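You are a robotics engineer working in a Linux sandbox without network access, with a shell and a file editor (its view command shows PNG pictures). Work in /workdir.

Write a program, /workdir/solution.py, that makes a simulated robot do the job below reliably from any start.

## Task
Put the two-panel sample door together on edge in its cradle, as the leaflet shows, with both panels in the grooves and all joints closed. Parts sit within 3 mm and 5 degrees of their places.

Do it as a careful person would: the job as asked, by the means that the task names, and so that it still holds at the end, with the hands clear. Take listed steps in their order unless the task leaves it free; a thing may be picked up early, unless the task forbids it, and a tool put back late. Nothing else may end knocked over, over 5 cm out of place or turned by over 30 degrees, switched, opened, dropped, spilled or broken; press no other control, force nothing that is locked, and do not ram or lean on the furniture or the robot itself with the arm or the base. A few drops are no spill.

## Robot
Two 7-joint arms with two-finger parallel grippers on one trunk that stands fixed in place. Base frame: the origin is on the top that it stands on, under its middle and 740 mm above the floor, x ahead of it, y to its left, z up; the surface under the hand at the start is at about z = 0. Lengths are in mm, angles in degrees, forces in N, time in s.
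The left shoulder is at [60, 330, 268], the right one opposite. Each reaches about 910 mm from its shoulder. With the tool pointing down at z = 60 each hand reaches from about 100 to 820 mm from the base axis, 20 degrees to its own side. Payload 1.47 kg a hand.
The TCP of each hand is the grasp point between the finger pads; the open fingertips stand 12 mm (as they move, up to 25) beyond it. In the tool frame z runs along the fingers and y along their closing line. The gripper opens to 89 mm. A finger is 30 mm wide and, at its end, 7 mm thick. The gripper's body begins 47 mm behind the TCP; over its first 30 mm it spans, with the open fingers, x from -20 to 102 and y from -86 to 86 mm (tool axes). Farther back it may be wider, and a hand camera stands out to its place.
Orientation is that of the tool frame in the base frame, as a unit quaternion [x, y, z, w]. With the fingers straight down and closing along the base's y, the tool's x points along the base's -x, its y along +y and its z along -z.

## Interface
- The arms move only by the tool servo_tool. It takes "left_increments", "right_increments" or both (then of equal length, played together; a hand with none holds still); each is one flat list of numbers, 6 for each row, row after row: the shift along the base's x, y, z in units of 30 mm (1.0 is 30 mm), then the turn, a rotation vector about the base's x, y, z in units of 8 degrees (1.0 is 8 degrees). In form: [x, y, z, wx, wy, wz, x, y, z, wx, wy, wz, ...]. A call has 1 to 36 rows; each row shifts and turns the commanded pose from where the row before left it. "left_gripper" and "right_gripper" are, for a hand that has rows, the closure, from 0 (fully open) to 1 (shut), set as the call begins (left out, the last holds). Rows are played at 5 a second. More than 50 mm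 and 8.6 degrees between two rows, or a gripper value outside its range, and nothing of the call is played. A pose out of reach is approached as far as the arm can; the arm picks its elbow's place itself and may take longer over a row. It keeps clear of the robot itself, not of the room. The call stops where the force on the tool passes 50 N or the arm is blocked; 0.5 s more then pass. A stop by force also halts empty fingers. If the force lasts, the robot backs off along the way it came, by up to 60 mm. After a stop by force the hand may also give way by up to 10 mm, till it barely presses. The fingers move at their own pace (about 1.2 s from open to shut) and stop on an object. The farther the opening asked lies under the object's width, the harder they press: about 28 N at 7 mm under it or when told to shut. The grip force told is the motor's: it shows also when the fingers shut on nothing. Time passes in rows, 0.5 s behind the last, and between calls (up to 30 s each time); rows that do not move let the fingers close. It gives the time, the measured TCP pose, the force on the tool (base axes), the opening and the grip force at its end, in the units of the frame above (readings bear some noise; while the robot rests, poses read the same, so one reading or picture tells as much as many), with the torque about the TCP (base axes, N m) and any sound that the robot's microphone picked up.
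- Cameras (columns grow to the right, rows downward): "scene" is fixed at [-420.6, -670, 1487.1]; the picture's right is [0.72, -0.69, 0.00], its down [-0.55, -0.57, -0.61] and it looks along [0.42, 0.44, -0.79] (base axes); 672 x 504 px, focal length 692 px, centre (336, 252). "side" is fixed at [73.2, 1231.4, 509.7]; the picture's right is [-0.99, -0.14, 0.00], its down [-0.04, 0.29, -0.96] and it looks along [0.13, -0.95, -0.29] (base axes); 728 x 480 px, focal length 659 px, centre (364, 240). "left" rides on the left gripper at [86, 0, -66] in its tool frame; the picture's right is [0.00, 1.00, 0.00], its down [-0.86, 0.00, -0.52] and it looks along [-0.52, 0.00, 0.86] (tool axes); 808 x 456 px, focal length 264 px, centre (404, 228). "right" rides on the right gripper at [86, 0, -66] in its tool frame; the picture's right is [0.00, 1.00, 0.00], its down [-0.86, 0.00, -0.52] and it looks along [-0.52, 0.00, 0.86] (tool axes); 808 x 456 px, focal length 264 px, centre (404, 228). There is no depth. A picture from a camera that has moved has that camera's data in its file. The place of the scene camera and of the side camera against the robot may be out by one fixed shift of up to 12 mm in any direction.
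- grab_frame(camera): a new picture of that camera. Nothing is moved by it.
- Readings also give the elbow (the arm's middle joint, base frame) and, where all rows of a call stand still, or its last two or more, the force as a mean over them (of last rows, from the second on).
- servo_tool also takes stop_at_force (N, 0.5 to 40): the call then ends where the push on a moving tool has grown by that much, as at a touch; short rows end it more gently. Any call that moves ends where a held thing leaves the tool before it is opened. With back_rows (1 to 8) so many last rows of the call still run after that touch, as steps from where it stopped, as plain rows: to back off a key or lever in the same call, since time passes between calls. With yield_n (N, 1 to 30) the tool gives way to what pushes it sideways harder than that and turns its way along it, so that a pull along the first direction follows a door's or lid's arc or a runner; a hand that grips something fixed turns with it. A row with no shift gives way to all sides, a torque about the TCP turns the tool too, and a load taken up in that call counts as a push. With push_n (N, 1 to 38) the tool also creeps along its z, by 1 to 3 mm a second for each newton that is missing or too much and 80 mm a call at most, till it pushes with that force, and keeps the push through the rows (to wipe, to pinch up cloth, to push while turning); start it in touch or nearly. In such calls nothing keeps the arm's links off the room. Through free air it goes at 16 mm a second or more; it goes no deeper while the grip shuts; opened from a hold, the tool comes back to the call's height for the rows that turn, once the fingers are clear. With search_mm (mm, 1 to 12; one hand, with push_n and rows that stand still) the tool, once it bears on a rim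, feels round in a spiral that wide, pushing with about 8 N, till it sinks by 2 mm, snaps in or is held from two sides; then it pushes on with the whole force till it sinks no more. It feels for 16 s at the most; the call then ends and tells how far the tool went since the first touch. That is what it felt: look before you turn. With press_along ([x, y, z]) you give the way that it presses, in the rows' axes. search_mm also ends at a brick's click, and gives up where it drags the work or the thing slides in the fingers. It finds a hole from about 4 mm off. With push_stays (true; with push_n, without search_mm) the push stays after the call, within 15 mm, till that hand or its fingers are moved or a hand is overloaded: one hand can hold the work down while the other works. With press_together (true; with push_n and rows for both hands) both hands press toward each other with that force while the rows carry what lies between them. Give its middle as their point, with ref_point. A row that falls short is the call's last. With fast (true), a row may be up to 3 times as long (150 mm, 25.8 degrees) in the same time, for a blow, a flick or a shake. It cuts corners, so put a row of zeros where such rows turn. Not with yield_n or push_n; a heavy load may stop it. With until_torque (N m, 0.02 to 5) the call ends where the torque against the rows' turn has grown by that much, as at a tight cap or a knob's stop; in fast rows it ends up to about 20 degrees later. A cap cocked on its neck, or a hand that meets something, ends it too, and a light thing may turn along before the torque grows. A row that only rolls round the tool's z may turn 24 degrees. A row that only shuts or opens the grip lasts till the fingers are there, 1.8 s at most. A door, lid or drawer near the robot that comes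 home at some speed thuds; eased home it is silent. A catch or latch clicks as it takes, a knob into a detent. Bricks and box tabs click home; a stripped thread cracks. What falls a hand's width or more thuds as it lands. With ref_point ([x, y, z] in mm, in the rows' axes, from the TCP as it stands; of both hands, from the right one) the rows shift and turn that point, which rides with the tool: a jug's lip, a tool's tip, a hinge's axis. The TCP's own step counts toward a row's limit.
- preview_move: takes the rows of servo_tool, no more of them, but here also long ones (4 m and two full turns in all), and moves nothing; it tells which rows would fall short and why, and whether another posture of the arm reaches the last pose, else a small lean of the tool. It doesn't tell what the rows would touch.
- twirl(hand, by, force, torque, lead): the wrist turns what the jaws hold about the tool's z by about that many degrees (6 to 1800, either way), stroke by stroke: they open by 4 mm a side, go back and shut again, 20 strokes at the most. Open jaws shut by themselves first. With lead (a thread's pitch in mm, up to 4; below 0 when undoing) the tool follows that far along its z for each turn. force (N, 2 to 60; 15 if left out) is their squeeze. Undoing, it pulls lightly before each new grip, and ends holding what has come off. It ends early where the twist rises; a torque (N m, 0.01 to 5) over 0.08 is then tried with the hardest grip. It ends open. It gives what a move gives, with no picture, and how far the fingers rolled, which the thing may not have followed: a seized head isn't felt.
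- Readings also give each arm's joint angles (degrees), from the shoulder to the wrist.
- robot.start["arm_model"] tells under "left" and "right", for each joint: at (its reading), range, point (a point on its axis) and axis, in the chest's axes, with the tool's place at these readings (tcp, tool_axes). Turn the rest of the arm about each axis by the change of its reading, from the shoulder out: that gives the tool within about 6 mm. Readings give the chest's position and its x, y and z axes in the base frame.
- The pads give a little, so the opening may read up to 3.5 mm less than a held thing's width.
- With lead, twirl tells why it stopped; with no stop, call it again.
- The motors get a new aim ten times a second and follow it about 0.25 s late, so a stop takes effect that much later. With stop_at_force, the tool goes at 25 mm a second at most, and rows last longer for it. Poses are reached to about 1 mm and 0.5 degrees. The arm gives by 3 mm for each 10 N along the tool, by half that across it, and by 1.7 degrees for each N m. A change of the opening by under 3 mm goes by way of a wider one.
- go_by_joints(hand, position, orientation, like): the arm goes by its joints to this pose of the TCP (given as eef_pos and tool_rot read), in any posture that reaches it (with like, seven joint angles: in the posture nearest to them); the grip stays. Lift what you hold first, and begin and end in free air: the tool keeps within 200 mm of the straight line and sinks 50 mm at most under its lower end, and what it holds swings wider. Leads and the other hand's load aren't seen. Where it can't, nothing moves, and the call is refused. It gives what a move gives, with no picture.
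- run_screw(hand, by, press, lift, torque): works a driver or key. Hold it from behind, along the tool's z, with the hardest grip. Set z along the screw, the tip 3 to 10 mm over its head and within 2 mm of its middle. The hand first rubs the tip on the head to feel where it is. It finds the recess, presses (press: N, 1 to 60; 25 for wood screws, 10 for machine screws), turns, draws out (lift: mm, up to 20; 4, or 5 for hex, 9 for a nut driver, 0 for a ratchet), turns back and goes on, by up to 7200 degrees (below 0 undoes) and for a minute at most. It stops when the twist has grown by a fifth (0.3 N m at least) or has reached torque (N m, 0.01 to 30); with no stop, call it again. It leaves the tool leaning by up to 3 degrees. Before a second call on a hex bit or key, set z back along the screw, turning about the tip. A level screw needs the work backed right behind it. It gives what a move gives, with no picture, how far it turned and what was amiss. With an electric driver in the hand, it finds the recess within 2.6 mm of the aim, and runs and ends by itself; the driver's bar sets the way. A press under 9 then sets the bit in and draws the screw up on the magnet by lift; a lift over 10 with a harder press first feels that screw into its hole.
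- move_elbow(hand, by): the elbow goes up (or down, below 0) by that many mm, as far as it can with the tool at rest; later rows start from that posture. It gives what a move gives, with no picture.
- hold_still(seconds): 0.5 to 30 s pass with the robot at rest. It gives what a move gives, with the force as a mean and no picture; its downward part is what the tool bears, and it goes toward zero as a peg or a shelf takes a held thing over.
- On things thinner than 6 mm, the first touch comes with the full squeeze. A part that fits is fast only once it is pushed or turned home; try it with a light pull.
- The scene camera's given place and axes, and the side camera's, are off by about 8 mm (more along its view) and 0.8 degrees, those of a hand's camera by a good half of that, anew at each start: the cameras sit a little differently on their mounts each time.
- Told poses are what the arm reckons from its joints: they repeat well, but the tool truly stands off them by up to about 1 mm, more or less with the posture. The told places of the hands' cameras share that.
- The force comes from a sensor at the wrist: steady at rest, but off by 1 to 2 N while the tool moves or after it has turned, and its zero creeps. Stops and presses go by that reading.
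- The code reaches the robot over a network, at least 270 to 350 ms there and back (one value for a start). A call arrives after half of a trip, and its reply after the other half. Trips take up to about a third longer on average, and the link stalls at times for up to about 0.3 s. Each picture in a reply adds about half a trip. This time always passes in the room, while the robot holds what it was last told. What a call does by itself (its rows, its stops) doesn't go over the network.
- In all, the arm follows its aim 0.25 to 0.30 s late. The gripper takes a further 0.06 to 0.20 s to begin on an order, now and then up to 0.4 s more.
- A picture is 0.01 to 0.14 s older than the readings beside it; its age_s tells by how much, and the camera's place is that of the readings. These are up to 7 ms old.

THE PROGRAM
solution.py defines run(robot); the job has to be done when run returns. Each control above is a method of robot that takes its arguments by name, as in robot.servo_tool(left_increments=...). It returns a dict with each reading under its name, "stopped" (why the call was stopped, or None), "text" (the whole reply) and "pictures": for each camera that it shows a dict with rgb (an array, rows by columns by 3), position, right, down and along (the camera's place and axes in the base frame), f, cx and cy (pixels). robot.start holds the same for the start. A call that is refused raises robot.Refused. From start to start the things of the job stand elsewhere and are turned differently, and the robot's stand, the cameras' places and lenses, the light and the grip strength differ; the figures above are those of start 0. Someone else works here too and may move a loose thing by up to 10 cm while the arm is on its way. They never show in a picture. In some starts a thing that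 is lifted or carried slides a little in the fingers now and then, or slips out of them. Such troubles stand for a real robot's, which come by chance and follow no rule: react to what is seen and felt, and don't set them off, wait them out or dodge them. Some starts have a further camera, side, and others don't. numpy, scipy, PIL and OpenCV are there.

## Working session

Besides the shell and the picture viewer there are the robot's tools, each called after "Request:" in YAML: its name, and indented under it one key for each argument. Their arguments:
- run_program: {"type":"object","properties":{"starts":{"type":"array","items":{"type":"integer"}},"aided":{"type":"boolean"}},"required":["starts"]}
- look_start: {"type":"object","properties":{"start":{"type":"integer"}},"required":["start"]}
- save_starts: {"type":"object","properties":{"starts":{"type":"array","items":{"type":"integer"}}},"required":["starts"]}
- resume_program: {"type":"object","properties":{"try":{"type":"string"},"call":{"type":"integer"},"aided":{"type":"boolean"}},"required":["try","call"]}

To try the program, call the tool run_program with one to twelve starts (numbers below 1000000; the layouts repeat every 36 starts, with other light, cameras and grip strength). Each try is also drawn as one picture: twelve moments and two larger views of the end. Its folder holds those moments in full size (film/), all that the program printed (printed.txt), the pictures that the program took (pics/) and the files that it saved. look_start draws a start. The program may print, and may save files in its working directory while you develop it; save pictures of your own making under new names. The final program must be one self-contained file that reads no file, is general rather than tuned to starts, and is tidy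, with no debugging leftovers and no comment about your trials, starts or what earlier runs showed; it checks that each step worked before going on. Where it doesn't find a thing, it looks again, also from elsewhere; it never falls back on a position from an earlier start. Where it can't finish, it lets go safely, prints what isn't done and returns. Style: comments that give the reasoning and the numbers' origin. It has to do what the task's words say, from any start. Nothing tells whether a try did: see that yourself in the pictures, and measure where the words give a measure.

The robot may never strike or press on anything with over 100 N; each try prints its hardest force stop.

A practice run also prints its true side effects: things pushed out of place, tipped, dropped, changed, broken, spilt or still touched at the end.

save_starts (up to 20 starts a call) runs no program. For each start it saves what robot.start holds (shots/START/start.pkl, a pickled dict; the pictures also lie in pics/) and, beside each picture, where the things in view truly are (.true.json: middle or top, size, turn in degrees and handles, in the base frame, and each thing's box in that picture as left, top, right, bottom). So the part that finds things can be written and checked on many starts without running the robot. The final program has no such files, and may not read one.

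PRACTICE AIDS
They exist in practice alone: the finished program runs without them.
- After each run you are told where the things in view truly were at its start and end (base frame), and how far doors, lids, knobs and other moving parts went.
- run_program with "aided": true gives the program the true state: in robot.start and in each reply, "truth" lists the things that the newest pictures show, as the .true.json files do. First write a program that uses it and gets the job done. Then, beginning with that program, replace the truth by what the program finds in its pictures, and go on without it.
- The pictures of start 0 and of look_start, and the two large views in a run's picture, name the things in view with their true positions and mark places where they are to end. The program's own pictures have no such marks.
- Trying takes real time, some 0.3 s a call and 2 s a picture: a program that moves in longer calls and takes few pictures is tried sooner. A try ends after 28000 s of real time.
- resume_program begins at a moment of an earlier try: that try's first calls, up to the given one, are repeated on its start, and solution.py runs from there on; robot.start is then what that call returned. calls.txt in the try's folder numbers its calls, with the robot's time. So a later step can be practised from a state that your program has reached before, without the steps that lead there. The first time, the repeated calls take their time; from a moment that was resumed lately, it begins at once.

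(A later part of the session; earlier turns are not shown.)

```bash
cd /workdir && wc -l src/* && cat src/7_job.py
```

```text
   271 src/1_geometry.py
   546 src/2_vision.py
   310 src/3_arm.py
   179 src/4_robot.py
   251 src/5_bench.py
   153 src/6_grasp.py
   371 src/7_job.py
    53 src/9_dev.py
  2134 total
# ----------------------------------------------------------------------------------------------
# The job.
# ----------------------------------------------------------------------------------------------

# A place in the door: the part's pose in the cradle's frame, and how far above that it first
# meets anything. They are listed in the leaflet's order.
Seat = namedtuple("Seat", "name shape pose travel")
STILE_TOP = CRADLE_FLOOR + 2 * HALF_WIDE
RAIL_HEIGHT, PANEL_HEIGHT = STILE_TOP + SHOULDER, STILE_TOP - GROOVE_DEPTH + HALF_PANEL[2]
TENON = TENON_TIP - SHOULDER
PANEL_TRAVEL = GROOVE_DEPTH + SHOULDER + TENON_TIP
SEATS = [
    Seat("bottom stile", STILE, pose((STILE_TOP - HALF_WIDE) * EZ), CHEEK_TOP - CRADLE_FLOOR),
    Seat("middle rail", TWIN_RAIL, pose(RAIL_HEIGHT * EZ), TENON),
    Seat("right end rail", END_RAIL, pose((0, -RAIL_PITCH, RAIL_HEIGHT)), TENON),
    Seat("left end rail", END_RAIL, pose((0, RAIL_PITCH, RAIL_HEIGHT), turn(EZ, 180)), TENON),
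    Seat("left panel", PANEL, pose((0, RAIL_PITCH / 2, PANEL_HEIGHT)), PANEL_TRAVEL),
    Seat("right panel", PANEL, pose((0, -RAIL_PITCH / 2, PANEL_HEIGHT)), PANEL_TRAVEL),
    Seat("top stile", STILE, pose((RAIL_HEIGHT + SHOULDER + HALF_WIDE) * EZ, turn(EY, 180)), TENON)]
PATIENCE = 6                # setbacks in a row after which the job is given up
HOVER, ARRIVAL = 12, 45     # heights above first contact for measuring, and for the arm's arrival
# Offsets for one try after another, along the pads and across them. The eased ends of tenons
# and panels find their slots from 2 off.
PECKS = [(0, 0), (0, 0), (2, 0), (-2, 0), (0, 1.5), (0, -1.5), (0, 0), (4, 0), (-4, 0), (0, 0)]


def misfit(part, goal):
    """How far a part is from a goal pose, or from a half turn of it that is as good."""
    return min((apart(part.pose, goal @ twin) for twin in part.shape.twins),
               key=lambda entry: entry[1])


class Job:
    def __init__(self, robot):
        self.bench = Bench(robot)
        self.plan = None        # the latest transfer

    def goal(self, seat):
        return self.bench.cradle.pose @ seat.pose

    def occupant(self, seat):
        """The part that sits in a seat, within the task's 3 mm and 5 degrees."""
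        for part in self.bench.having(seat.shape):
            distance, angle = misfit(part, self.goal(seat))
            if distance < 2.6 and angle < 4:
                return part
        return None

    def seated(self):
        return [part for part in map(self.occupant, SEATS) if part]

    def loose(self):
        seated = self.seated()
        return [part for part in self.bench.parts() if part not in seated]

    def uppermost(self, part):
        """The part itself, or the top one of those that lie on it."""
        for _ in SEATS:
            over = [other for other in self.loose() if other is not part
                    and lies_over(other, part) and not lies_over(part, other)]
            if not over:
                break
            part = over[0]
        return part

    def advance(self, seat):
        """Do the next thing toward filling a seat."""
        bench = self.bench
        bench.tell_rails_apart()
        candidates = [part for part in self.loose() if part.shape is seat.shape]
        if not candidates:
            raise Trouble(f"the {seat.name} is nowhere to be seen")
        # The groove of the right stile already points the right way.
        candidates.sort(key=lambda part: (self.uppermost(part) is not part)
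                        - 2 * (part.shape is STILE) * part.pose[2, 2] * seat.pose[2, 2])
        wanted = candidates[0]
        in_cradle = [part for part in self.loose() if part is not wanted and
                     (np.abs(carry(inverse(bench.cradle.pose), part.points())[:, :2])
                      < (HALF_THICK + 8, STILE_END + 8)).all(1).any()]
        part = self.uppermost((in_cradle + [wanted])[0])
        log("== advance", seat.name, NAMES[part.shape], part.place, "wanted" if part is wanted else "in the way", "t", bench.state["t"])  # DEV
        bench.inspect(part)
        if bench.unsure and not bench.setbacks:
            raise Trouble("something nearby has moved")
        plan = part is wanted and self.plan_seating(part, seat)
        if plan:
            self.pick(part, plan)
            self.insert(part, plan, seat)
        elif not self.lay_aside(part, seat if part is wanted else None):
            self.make_room(part)

    def plan_seating(self, part, seat):
        grasps = grasps_of(part.shape)
        usable = with_room(self.bench.room([part]), part.pose, grasps[grasps.firm])[0]
        return plan_transfer(self.bench, part, usable, self.goal(seat), seat.travel + ARRIVAL)

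    def resting_poses(self, part, seat):
        """Poses of a part on free stretches of the table, the handiest first."""
        bench, shape = self.bench, part.shape
        if shape is PANEL:      # once it lies flat, no grasp gets it again
            slots = [rack.pose @ slot for rack in bench.having(RACK) for slot in RACK_SLOTS]
            return [slot for slot in slots if not sunk(Body(PANEL, slot), bench.parts(), 1)]
        along = part.pose[:3, shape.high.argmax()]
        level = unit(along * (1, 1, 0) if abs(along[2]) < 0.9 else part.pose[:3, 0] * (1, 1, 0))
        axes = Rotation.align_vectors(level, along)[0].as_matrix() @ part.pose[:3, :3]
        roll = np.degrees(np.arctan2(np.cross(axes[:, 0], EZ) @ level, axes[2, 0])) % 90
        # On the nearest face, or as it leans now; it then settles when the fingers open.
        rests = [turn(level, by) @ axes for by in (roll, roll - 90) if abs(by) < 65]
        rests += [axes] if 10 < roll < 80 else []
        if shape is STILE and seat and len(rests) == 1 and axes[2, 2] * seat.pose[2, 2] < 0.5:
            rests = [turn(EX, 90)]      # stood on end, it can be taken again any way round
        rests = np.array([pose(-(shape.corners @ rest[2]).min() * EZ, rest) for rest in rests])
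        low, high = bench.extent
        spots = grid(np.arange(150, high[0], 40), np.arange(low[1], high[1], 40), [0])
        poses = pose(spots[:, None], turn(EZ, np.arange(0, 360, 45))).reshape(-1, 1, 4, 4) @ rests
        poses = poses.reshape(-1, 4, 4)
        balls = moved(poses, part_balls(shape))
        robot = np.concatenate([MAST_BALLS[:4]] + [hand.arm.column[:1] for hand in bench.hands])
        gaps = np.min([bench.room([part]).gap(balls, table=-FAR), ball_gap(balls, robot) - 60,
                       (balls[..., :2] - low).min((1, 2)) - 30,
                       (high - balls[..., :2]).min((1, 2)) - 30], 0)
        reach = np.min([np.abs(length(poses[:, :2, 3] - hand.arm.shoulder[:2]) - 400)
                        for hand in bench.hands], 0)
        costs = (reach / 150 + length(poses[:, :3, 3] - part.place) / 300 - gaps / 20
                 + bench.random.random(len(poses)))
        return poses[gaps > 25][np.argsort(costs[gaps > 25])]

    def plan_aside(self, part, seat):
        """A transfer to a free place, from which the part can go to its seat if one is given."""
        start, found = part.pose, []
        usable = with_room(self.bench.room([part]), part.pose, grasps_of(part.shape))[0]
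        for where in self.resting_poses(part, seat)[:40]:
            plan = plan_transfer(self.bench, part, usable, where, LIFT)
            if not plan:
                continue
            cost = plan.cost
            if seat and is_square(plan.grasp.pose):
                part.pose = plan.goal
                onward = self.plan_seating(part, seat)
                part.pose, cost = start, cost + (onward.cost if onward else 20)
            found.append((cost, plan))
            if min(found, key=first)[0] < 5 + len(found) / 2:       # good enough by now
                break
        return min(found, key=first)[1] if found else None

    def make_room(self, part):
        """Lay aside a neighbour of a part that no grasp gets where it lies."""
        balls = part_balls(part.shape, part.pose)
        gaps = [(ball_gap(balls, part_balls(other.shape, other.pose)), other)
                for other in self.loose() if other is not part and other.shape is not PANEL]
        for gap, other in sorted(gaps, key=first):
            if gap < 50 and self.uppermost(other) is other:
                self.bench.inspect(other)
                if self.lay_aside(other, None):
                    return
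        raise Trouble("a part lies where no grasp gets it")

    def lay_aside(self, part, seat):
        plan = self.plan_aside(part, seat)
        if plan:
            self.pick(part, plan)
            self.set_down(plan.hand, plan.goal, plan.place)
        return plan

    def confirm(self, hand, part):
        """Make sure by one picture that nobody has moved the part."""
        if self.bench.has_gone([hand.snap()], part):
            self.bench.forget(part)
            raise Trouble("a part is no longer where it was")

    def pick(self, part, plan):
        self.plan, hand, tool = plan, plan.hand, part.pose @ plan.grasp.pose
        log("  pick", hand.name, "cost", plan.cost, "tcp", plan.grasp.pose[:3, 3], "z", plan.grasp.pose[:3, 2], "width", plan.grasp.width, "to", plan.goal[:3, 3].round(), plan.pick.opening, plan.place.opening)  # DEV
        hand.other.park()
        hand.open_to(plan.pick.opening)
        hand.travel(plan.pick.joints)
        self.confirm(hand, part)
        if hand.slide(tool, 5, stop_at_force=8) and apart(hand.tool, tool)[0] > 3:
            raise Trouble("the fingers met something on their way down")
        self.confirm(hand, part)
        hand.width = plan.grasp.width * plan.grasp.firm     # in other grasps the part may roll
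        hand.open_to(hand.width - 12)
        if not hand.gripping() or hand.opening > plan.grasp.width + 2:
            raise Trouble("the fingers didn't close on the part")
        hand.held, hand.grip = part, squared(inverse(hand.tool) @ part.pose)
        for other in self.loose():
            if other is not part and lies_over(other, part):
                # One's tenon is caught in the other's groove: draw them apart first.
                away = unit((part.place - other.place) * (1, 1, 0))
                hand.slide(shifted(hand.aim, 14 * away + 0.5 * EZ), 4, stop_at_force=8)
        if hand.slide(raised(hand.aim, LIFT), 5, stop_at_force=15):
            raise Trouble("the part didn't come up freely")

    def look_at_door(self, hand, watched):
        """Pictures by a hand, and by the other if it watches, lined up on the cradle."""
        views = [hand.snap()] + ([hand.other.snap()] if watched else [])
        fit(views, {}, self.bench.bodies, anchors=[self.bench.cradle])
        return views

    def measure_held(self, hand, watched):
        """Find the held part in fresh pictures, which are returned."""
        part = hand.held
        part.pose = hand.tool @ hand.grip
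        views = self.look_at_door(hand, watched)
        hand.check_hold()
        # The pads leave it three ways to slide: along their faces, and about their normal.
        closing = np.abs(hand.grip[1, :3]) > 0.7
        spread = np.r_[np.where(closing, 0.5, 6), np.where(closing, 6, 0.2)]
        others = [body for body in self.bench.bodies if body is not part]
        guess, pivot = hand.tool @ squared(hand.grip), inverse(hand.grip)[:3, 3]
        seen = (find_near(views, part.shape, guess, others, spread, pivot)
                or find_near(views, part.shape, guess, others, spread * (1 + 2 * (spread > 1)), pivot))
        if seen is None:
            raise Trouble("the held part doesn't show where it should")
        shown = fit(views, {seen: spread}, others, 2)[seen] < 2.5       # the rest stays as it was
        change = difference(pose(), inverse(part.pose) @ seen.pose) * shown
        log("  held", len(views), "moved", difference(part.pose, seen.pose), "share", seen.share, "shown", shown * 1, *[v.tweak for v in views])  # DEV
        part.pose = part.pose @ nudge(change)
        hand.grip = inverse(hand.tool) @ part.pose
        return views

    def bring_watcher(self, hand, goal, directions):
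        """Send the other hand's camera to see the held part, and its way to a goal, from about
        one of some directions. Returns whether it found a place."""
        way = hand.arm.follow(hand.joints, goal @ inverse(hand.grip))
        postures = [hand.joints] + ([] if way is None else list(way[::-3]))
        shape = hand.held.shape
        corners = grid(*zip(shape.low, shape.high))
        points = np.r_[carry(hand.tool @ hand.grip, corners), carry(goal, corners) - 40 * EZ]
        ways = [bearing(azimuth, up) for azimuth in range(0, 360, 15) for up in (15, 30, 45)]
        eyes = [(3 - 3 * np.dot(directions, way).max() + distance / 150, points.mean(0) + distance * way)
                for way in ways for distance in (250, 320, 400, 500)
                if np.dot(directions, way).max() > 0.15]
        vantages = hand.other.vantages(points, eyes, hand.other.planner(postures))
        log("  watcher", [round(float(v[0]), 1) for v in vantages])  # DEV
        return any(hand.other.reach(joints, margin) for margin in (30, 18) for _, joints in vantages[:4])

    def check_grooves(self, hand):
        """While the grooves are in doubt, look at those sides of a held rail that were hidden."""
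        bench, rail = self.bench, hand.held
        for side in np.tile(np.abs(rail.grooves).argsort(), 2):
            if bench.read_grooves()[1] < SURE and abs(rail.grooves[side]) < SURE:
                where = hand.tool @ hand.grip
                normal = where[:3, 1] * both(1)[side]
                if self.bring_watcher(hand, where, [turn(EZ, bench.random.normal(0, 15)) @ normal]):
                    rail.grooves += groove_signs(self.measure_held(hand, True), rail, bench.bodies)
                    log("  grooves in hand", side, rail.grooves)  # DEV
        is_twin = bench.read_grooves()[0] is rail
        if is_twin != (rail.shape is TWIN_RAIL) or not (is_twin or rail.grooves.argmax() == 1):
            raise Trouble("a rail's grooves aren't where they seemed to be")

    def lower(self, hand, aim, travel, watched):
        """Lower a held part onto an aim; returns whether it has arrived, by feel and by sight."""
        part, home = hand.held, aim @ inverse(hand.grip)
        if part.shape is PANEL:
            # A corner that lands on a tenon turns the panel in the fingers with no force to
            # feel, and it would go on to lever that rail out: look once it has just entered.
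            entered = (travel - 7) * EZ
            hand.slide(shifted(home, entered), 2.5, stop_at_force=4)
            self.measure_held(hand, watched)
            if (np.divide(apart(part.pose, shifted(aim, entered)), (3.5, 1.5)) > 1).any():
                return False
        stopped = hand.slide(shifted(home, -5 * EZ), 2.5, stop_at_force=10)
        log("  inserted", difference(home, hand.tool))  # DEV
        if not stopped or hand.tool[2, 3] - home[2, 3] > 2:
            return False
        part.pose = aim
        return not self.bench.has_gone(self.look_at_door(hand, watched), part)

    def insert(self, part, plan, seat):
        """Bring a held part over its seat, line it up by sight and lower it home by feel."""
        bench, hand = self.bench, plan.hand
        hand.travel(plan.place.joints)
        if part.shape in RAILS:
            self.check_grooves(hand)
        # A slide in the fingers shows best along the pads' normal.
        watched = self.bring_watcher(hand, plan.goal, both(hand.tool[:3, 1]))
        above = (seat.travel + HOVER) * EZ
        closing = unit(hand.tool[:3, 1] * (1, 1, 0))
        for sideways, inward in PECKS:
            before = hand.grip
            self.measure_held(hand, watched)
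            aim = shifted(plan.goal, sideways * np.cross(closing, EZ) + inward * closing)
            hover = shifted(aim, above) @ inverse(hand.grip)
            hand.slide(hover, 4)
            if (np.divide(apart(before, hand.grip), (5, 2)) > 1).any():
                continue        # so large a correction wants another look
            if self.lower(hand, aim, seat.travel, watched):
                break
            hand.slide(hover, 8)
        else:
            raise Trouble(f"the {seat.name} doesn't go in")
        self.release(hand, plan.place.opening, plan.goal)
        views = self.look_at_door(hand, watched)
        fit(views, {part: SNUG}, bench.bodies)
        log("  seated", difference(plan.goal, part.pose), np.round(support(views, part, bench.bodies)))  # DEV

    def release(self, hand, opening, where):
        hand.held.pose, hand.held = where, None
        hand.open_to(opening)
        hand.slide(raised(hand.aim, LIFT), 12)

    def set_down(self, hand, where, stroke):
        hand.travel(stroke.joints)
        home = where @ inverse(hand.grip)
        if not hand.slide(shifted(home, 25 * EZ), 5, stop_at_force=5):
            hand.slide(shifted(home, -16 * EZ), 2.5, stop_at_force=5)
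        self.release(hand, stroke.opening, where)
        self.bench.unsure.append(where[:3, 3])

    def let_go(self, hand):
        """Put a held part back where it came from or, failing that, right here by feel."""
        try:
            hand.slide(raised(hand.aim, 30), 5, stop_at_force=15)
            hand.other.park()
            self.set_down(hand, self.plan.origin, self.plan.pick)
        except Trouble as trouble:
            log("TROUBLE while putting back", trouble)  # DEV
            if hand.held and hand.gripping():
                part, hand.held = hand.held, None
                hand.slide(shifted(hand.aim, -hand.aim[2, 3] * EZ), 4, stop_at_force=4)
                hand.held = part

    def recover(self):
        """Get the hands empty and clear after a step has failed."""
        bench = self.bench
        for hand in bench.hands:
            if hand.held and hand.gripping():
                self.let_go(hand)
            if hand.held or hand.reading("grip_force") > 5:
                hand.open_to(hand.opening + 12)
            if hand.held:
                hand.held.pose = hand.tool @ hand.grip
                bench.forget(hand.held)
                hand.held = None
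            if bench.room().gap(moved(hand.tool, finger_balls(hand.opening)), table=110) < 25:
                bench.unsure.append(hand.tool[:3, 3])
                hand.slide(raised(hand.aim, LIFT), 5, stop_at_force=10)

    def empty_seats(self):
        return [seat for seat in SEATS if not (self.bench.cradle and self.occupant(seat))]

    def run(self):
        bench = self.bench
        for _ in range(40):
            try:
                if not bench.surveyed:
                    bench.survey()
                bench.search()
                if not self.empty_seats():
                    break
                self.advance(self.empty_seats()[0])
                bench.setbacks = 0
            except (Trouble, bench.robot.Refused) as trouble:
                log("TROUBLE", trouble)  # DEV
                bench.setbacks += 1
                self.recover()
                if bench.setbacks == PATIENCE:
                    print(f"Giving up: {trouble}.")
                    break
        for hand in bench.hands:
            with contextlib.suppress(Trouble):
                hand.park()


def run(robot):
    robot = Spy(robot)  # DEV
    job = Job(robot)
    job.run()
    wanting = [seat.name for seat in job.empty_seats()]
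    print("Not in place: " + ", ".join(wanting) + "." if wanting else "The door is together.")
```

```bash
cd /workdir && cat src/1_geometry.py src/4_robot.py
```

```text
"""Put the two-panel sample door together in its cradle."""
import contextlib
import itertools
from collections import namedtuple
from functools import cache, cached_property
from operator import itemgetter

import cv2
import numpy as np
from scipy.optimize import least_squares
from scipy.sparse.csgraph import dijkstra
from scipy.spatial import ConvexHull
from scipy.spatial.transform import Rotation


# ----------------------------------------------------------------------------------------------
# Geometry. Lengths are in mm and angles in degrees; a pose is a 4 x 4 matrix.
# ----------------------------------------------------------------------------------------------

EX, EY, EZ = np.eye(3)
FAR = 2000      # beyond all that matters
first = itemgetter(0)


def turn(axis, degrees):
    """Rotation matrix about a unit axis; a stack of them for an array of angles."""
    k = np.array([[0, -axis[2], axis[1]], [axis[2], 0, -axis[0]], [-axis[1], axis[0], 0]])
    angle = np.radians(np.asarray(degrees, float))[..., None, None]
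    return np.eye(3) + np.sin(angle) * k + (1 - np.cos(angle)) * (k @ k)


def pose(place=(0, 0, 0), axes=np.eye(3)):
    place, axes = np.asarray(place, float), np.asarray(axes, float)
    result = np.zeros(np.broadcast_shapes(place.shape[:-1], axes.shape[:-2]) + (4, 4))
    result[..., :3, :3], result[..., :3, 3], result[..., 3, 3] = axes, place, 1
    return result


def inverse(frame):
    return np.linalg.inv(frame)


def carry(frame, points):
    """Points (n, 3) given in a frame, or in each of a stack of frames, in the outer frame."""
    return points @ np.swapaxes(frame[..., :3, :3], -1, -2) + frame[..., None, :3, 3]


def shifted(frame, by):
    return pose(by) @ frame


def nudge(six):
    """The pose for a shift and a rotation vector."""
    six = np.asarray(six, float)
    return pose(six[..., :3], Rotation.from_rotvec(six[..., 3:], degrees=True).as_matrix())


def difference(start, end):
    """Shift and rotation vector, in the outer frame's axes, that lead from one pose to another."""
    spin = Rotation.from_matrix(end[:3, :3] @ start[:3, :3].T).as_rotvec(degrees=True)
    return np.r_[end[:3, 3] - start[:3, 3], spin]


def between(start, end, share):
    """The pose at that share of the straight way from one pose to another."""
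    step = nudge(share * difference(start, end))
    return pose(start[:3, 3] + step[:3, 3], step[:3, :3] @ start[:3, :3])


def length(vectors):
    return np.sqrt((np.asarray(vectors) ** 2).sum(-1))


def unit(vectors):
    return vectors / (length(vectors)[..., None] + 1e-12)


def apart(start, end):
    """Distance and angle between two poses."""
    six = difference(start, end)
    return length(six[:3]), length(six[3:])


def wrap(degrees):
    return (degrees + 180) % 360 - 180


def both(half):
    return -half, half


def grid(xs, ys, zs):
    """All combinations of the coordinates: for three pairs, the corners of a box."""
    return np.array(list(itertools.product(xs, ys, zs)), float)


def bearing(azimuth, elevation):
    return turn(EZ, azimuth) @ turn(EY, -elevation) @ EX


class Shape:
    """A union of convex solids, each given by its corners, with points strung along its edges.

    boxes: corner sets whose bounds stand for the shape in collision checks.
    half_turns: the axes about which a half turn leaves the shape as it was.
    """

    def __init__(self, solids, boxes=None, half_turns=(), spacing=4):
        self.corners = np.concatenate(solids)
        self.low, self.high = self.corners.min(0), self.corners.max(0)
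        self.bounds = np.c_[np.r_[np.eye(3), -np.eye(3)], np.r_[-self.high, self.low]]
        self.boxes = [(box.min(0), box.max(0)) for box in boxes or solids]
        self.twins = [pose()] + [pose(axes=turn(axis, 180)) for axis in half_turns]
        self.faces = [np.unique(ConvexHull(s).equations.round(5), axis=0) for s in solids]
        self.edges = []
        for solid, faces in zip(solids, self.faces):
            lies_on = np.abs(solid @ faces[:, :3].T + faces[:, 3]) < 0.02
            for i, j in itertools.combinations(range(len(solid)), 2):
                if (lies_on[i] & lies_on[j]).sum() >= 2 and length(solid[j] - solid[i]) > 5:
                    self.edges.append(solid[[i, j]])
        samples = [self._sample_edge(*edge, spacing) for edge in self.edges]
        self.points, self.tangents, self.outward = map(np.concatenate, zip(*samples))
        self.probes = np.r_[self.points, self.points[self.holds(self.points / 2)] / 2]

    def _sample_edge(self, a, b, spacing):
        """Points of a solid's edge at which the whole shape has an edge too.

        A small ring round the point tells: on a flat face half of it lies in the air.
        """
        count, tangent = max(1, round(length(b - a) / spacing)), unit(b - a)
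        points = a + np.outer((np.arange(count) + 0.5) / count, b - a)
        ring = turn(tangent, np.arange(0, 360, 5)) @ unit(np.cross(tangent, (0.3, 0.5, 0.8)))
        in_air = ~self.holds(points[:, None] + 0.1 * ring)
        keep = in_air.any(1) & (np.abs(in_air.sum(1) - 36) > 2)
        return points[keep], np.tile(tangent, (keep.sum(), 1)), unit(in_air @ ring)[keep]

    @cached_property
    def ridges(self):
        """The long outer edges, once for each direction that a half turn doesn't repeat."""
        hull, kept = np.unique(ConvexHull(self.corners).equations.round(5), axis=0), []
        for edge in self.edges + [edge[::-1] for edge in self.edges]:
            outer = (np.abs(edge @ hull[:, :3].T + hull[:, 3]) < 0.02).all(0).sum() >= 2
            if outer and length(edge[1] - edge[0]) > 100 and not any(
                    length(carry(twin, edge) - old).max() < 5 for twin in self.twins for old in kept):
                kept.append(edge)
        return kept

    @cached_property
    def sketch(self):
        """For quick tries: 70 of the edge points, their tangents, and a table of which of them
        show from each of 9 x 9 x 9 directions."""
        index = np.linspace(0, len(self.points) - 1, 70).astype(int)
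        lifted = (self.points + 0.2 * self.outward)[index]
        eyes = 5000 * unit(grid(*[range(-4, 5)] * 3))
        shows = np.array([~self.hides(eye, lifted) for eye in eyes])
        return self.points[index], self.tangents[index], shows

    def holds(self, points, margin=1e-3):
        return np.any([(points @ f[:, :3].T + f[:, 3] < margin).all(-1) for f in self.faces], 0)

    def hides(self, eye, points):
        """Which lines of sight from the eye to the points pass through the shape."""
        def cuts(faces, ends):
            rate = faces[:, :3] @ (ends - eye).T + 1e-12
            share = -(faces[:, :3] @ eye + faces[:, 3])[:, None] / rate
            enters = np.where(rate < 0, share, 0).max(0, initial=0)
            return enters < np.where(rate > 0, share, 1).min(0, initial=1)

        hidden = cuts(self.bounds, points)
        if hidden.any():
            hidden[hidden] = np.any([cuts(faces, points[hidden]) for faces in self.faces], 0)
        return hidden


# ----------------------------------------------------------------------------------------------
# The kit. All sizes were measured in close pictures of it, to about 0.2 mm. In each part's own
# frame x runs through the door's thickness, y along the stiles and z along the rails.
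# ----------------------------------------------------------------------------------------------

HALF_THICK, HALF_WIDE = 9.5, 22.5       # stiles and rails are cut from 19 x 45 stock
HALF_GROOVE, GROOVE_DEPTH = 3.65, 8.0
STILE_END, RAIL_PITCH = 170.0, 147.5    # from the stile's middle to its end and outer mortises
SHOULDER, TENON_TIP = 65.0, 86.0        # from the rail's middle
HALF_PANEL = np.array([3.0, 58.0, 72.0])
CRADLE_FLOOR, CHEEK_TOP = 12.0, 36.0


def make_cradle():
    """A board with two pairs of cheeks and two end stops, each with a 3 x 6 lead-in."""
    solids = [grid(both(37.5), both(195), (0, CRADLE_FLOOR))]
    cheek = np.r_[grid([9.9], (85, 145), (CRADLE_FLOOR, 30)), grid([12.9], (85, 145), [CHEEK_TOP]),
                  grid([30], (85, 145), (CRADLE_FLOOR, CHEEK_TOP))]
    stop = np.r_[grid(both(22), [170.5], (CRADLE_FLOOR, 28)), grid(both(22), [173.5], [34]),
                 grid(both(22), [190], (CRADLE_FLOOR, 34))]
    for end in both(1):
        solids += [cheek * (-1, end, 1), cheek * (1, end, 1), stop * (1, end, 1)]
    return Shape(solids, half_turns=[EZ], spacing=6)


def make_slotted_block():
    cuts = (-90, -63.7), (-56.3, -3.7), (3.7, 56.3), (63.7, 90)
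    solids = [grid(both(90), side, (0, 26)) for side in ((-35, -15), (15, 35))]
    solids += [grid(xs, both(15), (0, 26)) for xs in cuts]
    return Shape(solids, [np.concatenate(solids)], [EZ], spacing=6)


def make_rack():
    solids = [grid(xs, both(70), (6, 26)) for xs in ((-58, -35.8), both(28.2), (35.8, 58))]
    solids.append(grid(both(58), both(70), (0, 6)))
    return Shape(solids, half_turns=[EZ], spacing=6)


def make_stile():
    """The groove opens toward +z; it holds three mortises, 30 long and 24 deep."""
    last, groove, wide = RAIL_PITCH + 15, both(HALF_GROOVE), both(HALF_WIDE)
    solids = [grid(groove, both(last), (-HALF_WIDE, HALF_WIDE - 24))]
    for side in both(1):
        solids += [grid((HALF_GROOVE, HALF_THICK), both(STILE_END), wide) * (side, 1, 1),
                   grid(groove, (last, STILE_END), wide) * (1, side, 1),
                   grid(groove, (15, last - 30), (HALF_WIDE - 24, HALF_WIDE - GROOVE_DEPTH))
                   * (1, side, 1)]
    return Shape(solids, [np.concatenate(solids)], [EZ])


def make_rail(grooved_sides, half_turns):
    """grooved_sides: the signs of y at which the rail's edge has a groove."""
    long = both(SHOULDER)
    core = [side * (HALF_WIDE - GROOVE_DEPTH * (side in grooved_sides)) for side in both(1)]
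    face = grid((HALF_GROOVE, HALF_THICK), both(HALF_WIDE), long)
    body = [face, face * (-1, 1, 1), grid(both(HALF_GROOVE), core, long)]
    tenon = np.r_[grid(both(3.3), both(14.6), (SHOULDER, TENON_TIP - 4)),
                  grid(both(1.6), both(12.5), [TENON_TIP])]
    tenons = [tenon, tenon * (1, 1, -1)]
    return Shape(body + tenons, [np.concatenate(body)] + tenons, half_turns, spacing=3)


def make_panel():
    """A board whose edges are eased from 6 to 3.6 over their last 2."""
    thick, wide, tall = HALF_PANEL
    solid = np.r_[grid(both(thick), both(wide - 2), both(tall - 2)),
                  grid(both(1.8), both(wide), both(tall))]
    return Shape([solid], half_turns=[EX, EY, EZ], spacing=3)


CRADLE, BLOCK, RACK = make_cradle(), make_slotted_block(), make_rack()
RACK_SLOTS = [pose((x, 0, 6 + HALF_PANEL[2])) for x in both(32)]
STILE, PANEL = make_stile(), make_panel()
RAIL = make_rail((), [EX, EY, EZ])      # any rail, as long as its grooves haven't been seen
END_RAIL, TWIN_RAIL = make_rail((1,), [EY]), make_rail((-1, 1), [EX, EY, EZ])
RAILS = RAIL, END_RAIL, TWIN_RAIL
# The leaflet is an A3 board that leans back by 30 degrees; its frame lies at its lower edge.
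# A flight of boxes covers the board, and one more the prop behind its middle.
LEAFLET = Shape([carry(pose(4 * EZ, turn(EY, 30)), grid((0, 0.5), both(210), (0, 300)))],
                [grid((19 * i - 6, 19 * i + 26), both(212), (33 * i - 5, 33 * i + 36))
                 for i in range(8)] + [grid((110, 195), both(190), (0, 170))], spacing=10)
FIXTURES = CRADLE, BLOCK, RACK, LEAFLET


class Body:
    """A thing on the table and the pose at which it was last seen."""

    def __init__(self, shape, where):
        self.shape, self.pose = shape, where
        self.grooves = np.zeros(2)      # rails: evidence of a groove at -y and at +y

    @property
    def place(self):
        return self.pose[:3, 3]

    def points(self):
        return carry(self.pose, self.shape.points)
# ----------------------------------------------------------------------------------------------
# The robot: checked moves and aimed pictures.
# ----------------------------------------------------------------------------------------------

ROW_UNITS = np.array([30, 30, 30, 8, 8, 8])


class Trouble(Exception):
    """A step didn't go as planned. The job goes on from what a new look shows."""


class Hand:
    """One arm with its gripper and camera."""

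    def __init__(self, name, bench):
        self.name, self.bench = name, bench
        self.arm = Arm(bench.state["arm_model"][name], bench.state["chest position"])
        self.camera = Camera(bench.state["pictures"][name], self.tool)
        self.aim = self.tool                    # the commanded pose, from which new rows count
        self.held, self.grip = None, None       # a body, and its pose in the tool frame
        self.width = 0                          # of that body, between the pads

    def reading(self, what):
        return np.array(self.bench.state[f"{self.name}_{what}"], float)

    @property
    def tool(self):
        axes = Rotation.from_quat(self.reading("tool_rot")).as_matrix()
        return pose(self.reading("eef_pos"), axes)

    @property
    def joints(self):
        return self.reading("joint angles")

    @property
    def opening(self):
        return float(self.reading("opening").clip(0, FULL_OPENING))

    @property
    def other(self):
        return next(hand for hand in self.bench.hands if hand is not self)

    def tool_balls(self):
        load = [part_balls(self.held.shape, self.grip)] if self.held else []
        return np.concatenate([hand_balls(self.opening)] + load)

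    def balls(self, joints):
        """The whole arm in a posture, with what it holds."""
        hand = moved(self.arm.tool(joints), self.tool_balls())
        return np.concatenate([self.arm.column, *self.arm.balls(joints), hand[hand[:, 3] > 5]])

    def planner(self, other_postures=None, without=()):
        """A planner among the things, with the other arm as it stands or in given postures."""
        others = [self.other.balls(joints) for joints in other_postures or [self.other.joints]]
        return Planner(self.arm, self.tool_balls(), self.bench.room(without),
                       np.concatenate([MAST_BALLS, *others]))

    def reach(self, goal, margin=30):
        """Go by the joints to a posture, round all that is known to be in the way. Returns
        whether there was such a way."""
        for _ in range(3):
            if np.abs(goal - self.joints).max() < 25 and max(apart(self.aim, self.arm.tool(goal))) < 2:
                return True
            path = self.planner().path(self.joints, goal, margin, self.bench.random)
            if path is None:
                log("    NO PATH", margin, self.name, self.joints.round(1).tolist(), goal.round(1).tolist(), self.other.joints.round(1).tolist())  # DEV
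                return False
            here = path.pop(0)
            while path and np.abs(here - self.joints).max() < 25:       # else plan anew
                if self.leg(here, path[0]):
                    here = path.pop(0)
                else:
                    path.insert(0, (here + path[0]) / 2)
        return False

    def travel(self, goal):
        if not any(self.reach(goal, margin) for margin in (30, 22, 15, 12)):
            raise Trouble(f"the {self.name} arm finds no clear way")

    def leg(self, start, end):
        """Run the joints evenly from one posture to another. Returns False if that is too far
        for one go: go_by_joints won't bow out by 200 mm or sink by 50, so stay well inside."""
        tools = self.arm.tool(np.linspace(start, end, 15))
        tips, target = tools[:, :3, 3], tools[-1]
        bow = length(tips - np.linspace(tips[0], tips[-1], 15)).max()
        if bow > 110 or tips[[0, -1], 2].min() - tips[:, 2].min() > 25:
            return False
        try:
            stop = self.bench.call(
                "go_by_joints", hand=self.name, like=end.tolist(), position=tips[-1].tolist(),
                orientation=Rotation.from_matrix(target[:3, :3]).as_quat().tolist())
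            self.aim = self.tool if stop else target
        except self.bench.robot.Refused:
            log("    REFUSED", self.name, self.joints.round(1).tolist(), end.round(1).tolist(), self.other.joints.round(1).tolist(), self.opening, bool(self.held))  # DEV
            if np.abs(end - start).max() > 15:
                return False
            stop = self.slide(target)       # so short a leg is nearly straight
        log("    leg", self.name, target[:3, 3].round(), end.round(), "off %.0f" % np.abs(self.joints - end).max(), "open", self.opening, stop or "")  # DEV
        self.check_hold()
        if stop and "left the tool" not in stop:
            # Something unknown stands ahead: fence it off, so as not to run into it again.
            ahead = self.tool[:3, 3] + 90 * unit(tips[-1] - self.tool[:3, 3])
            self.bench.fences.append((pose(ahead), np.array([-50, -50, -FAR]), np.full(3, 50)))
            self.bench.unsure.append(ahead)
            raise Trouble(f"the {self.name} arm was stopped on its way")
        return True

    def gripping(self):
        """Whether the fingers still press on what they took. The pads give by up to 3.5 mm."""
        return self.reading("grip_force") > 5 and self.opening > max(self.width - 5, 1.5)

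    def check_hold(self):
        if self.held and not self.gripping():
            raise Trouble("a part has slipped out of the fingers")

    def park(self):
        if not self.reach(PARKED):
            if not self.other.held:     # that arm may be what bars the way
                self.other.reach(PARKED)
            self.travel(PARKED)

    def slide(self, target, step=20, **options):
        """Move the tool straight to a pose, by `step` mm a row; returns why it stopped, if so."""
        six = difference(self.aim, target)
        count = int(max(length(six[:3]) / step, length(six[3:]) / min(step, 6))) + 1
        for done in range(0, count, 36):
            rows = (six / count / ROW_UNITS).tolist() * min(36, count - done)
            stop = self.bench.call("servo_tool", **{f"{self.name}_increments": rows}, **options)
            log("    slide", self.name, six.round(1), "left", difference(self.tool, target).round(1), "F", self.reading("wrist_force"), "open", self.opening, stop or "")  # DEV
            if stop:
                break
        if stop and "on the row's line" in stop:
            share = (self.tool - self.aim)[:3, 3] @ six[:3] / (six[:3] @ six[:3] + 0.1)
            self.aim = between(self.aim, target, np.clip(share, 0, 1))
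        else:
            self.aim = self.tool if stop else target
        self.check_hold()
        return stop

    def open_to(self, opening):
        closure = float(np.clip(1 - opening / FULL_OPENING, 0, 1))
        self.bench.call("servo_tool", **{f"{self.name}_increments": [0] * 6,
                                         f"{self.name}_gripper": closure})
        log("    open_to", opening, "->", self.opening, "grip", self.reading("grip_force"), "F", self.reading("wrist_force"))  # DEV

    def snap(self):
        self.bench.call("hold_still", seconds=0.5)      # the picture must match the told pose
        picture = self.bench.robot.grab_frame(camera=self.name)["pictures"][self.name]
        covers = [MAST_BALLS]
        for hand in self.bench.hands:
            covers += [hand.arm.column, hand.arm.balls(hand.joints)[1] - (0, 0, 0, 8),
                       moved(hand.tool, hand_balls(hand.opening))]
        record("view", self.name, picture, np.concatenate(covers), self.bench.state, [(NAMES[b.shape], b.pose) for b in self.bench.bodies])  # DEV
        view = View(self.camera, picture, np.concatenate(covers))
        self.bench.notice(view)
        return view

    def vantages(self, points, eyes, planner):
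        """Costs and postures for the best few of some looks at a set of points, the best first.

        eyes: pairs of a cost and a place for the camera.
        """
        target, best = points.mean(0), []
        for wish, eye in sorted(eyes, key=first):
            if len(best) == 8:
                break
            sight = np.c_[np.linspace(target + 45 * unit(eye - target), eye, 40), np.zeros(40)]
            if min(planner.room.gap(sight), ball_gap(sight, planner.robot_balls),
                   ball_gap(sight, self.arm.column)) < 2:
                continue
            found = []
            for roll in range(0, 360, 30):
                tool = self.camera.tool_pose(eye, target, roll)
                if planner.room.gap(moved(tool, planner.tool_balls)) > 28:
                    missed = 1 - self.camera.takes_in(tool, points).mean()
                    found += [(wish + cost + 4 * missed, joints) for cost, joints
                              in planner.ranked_postures(tool, self.joints, margin=22)[:1]]
            best += sorted(found, key=first)[:1]
        return sorted(best, key=first)
```

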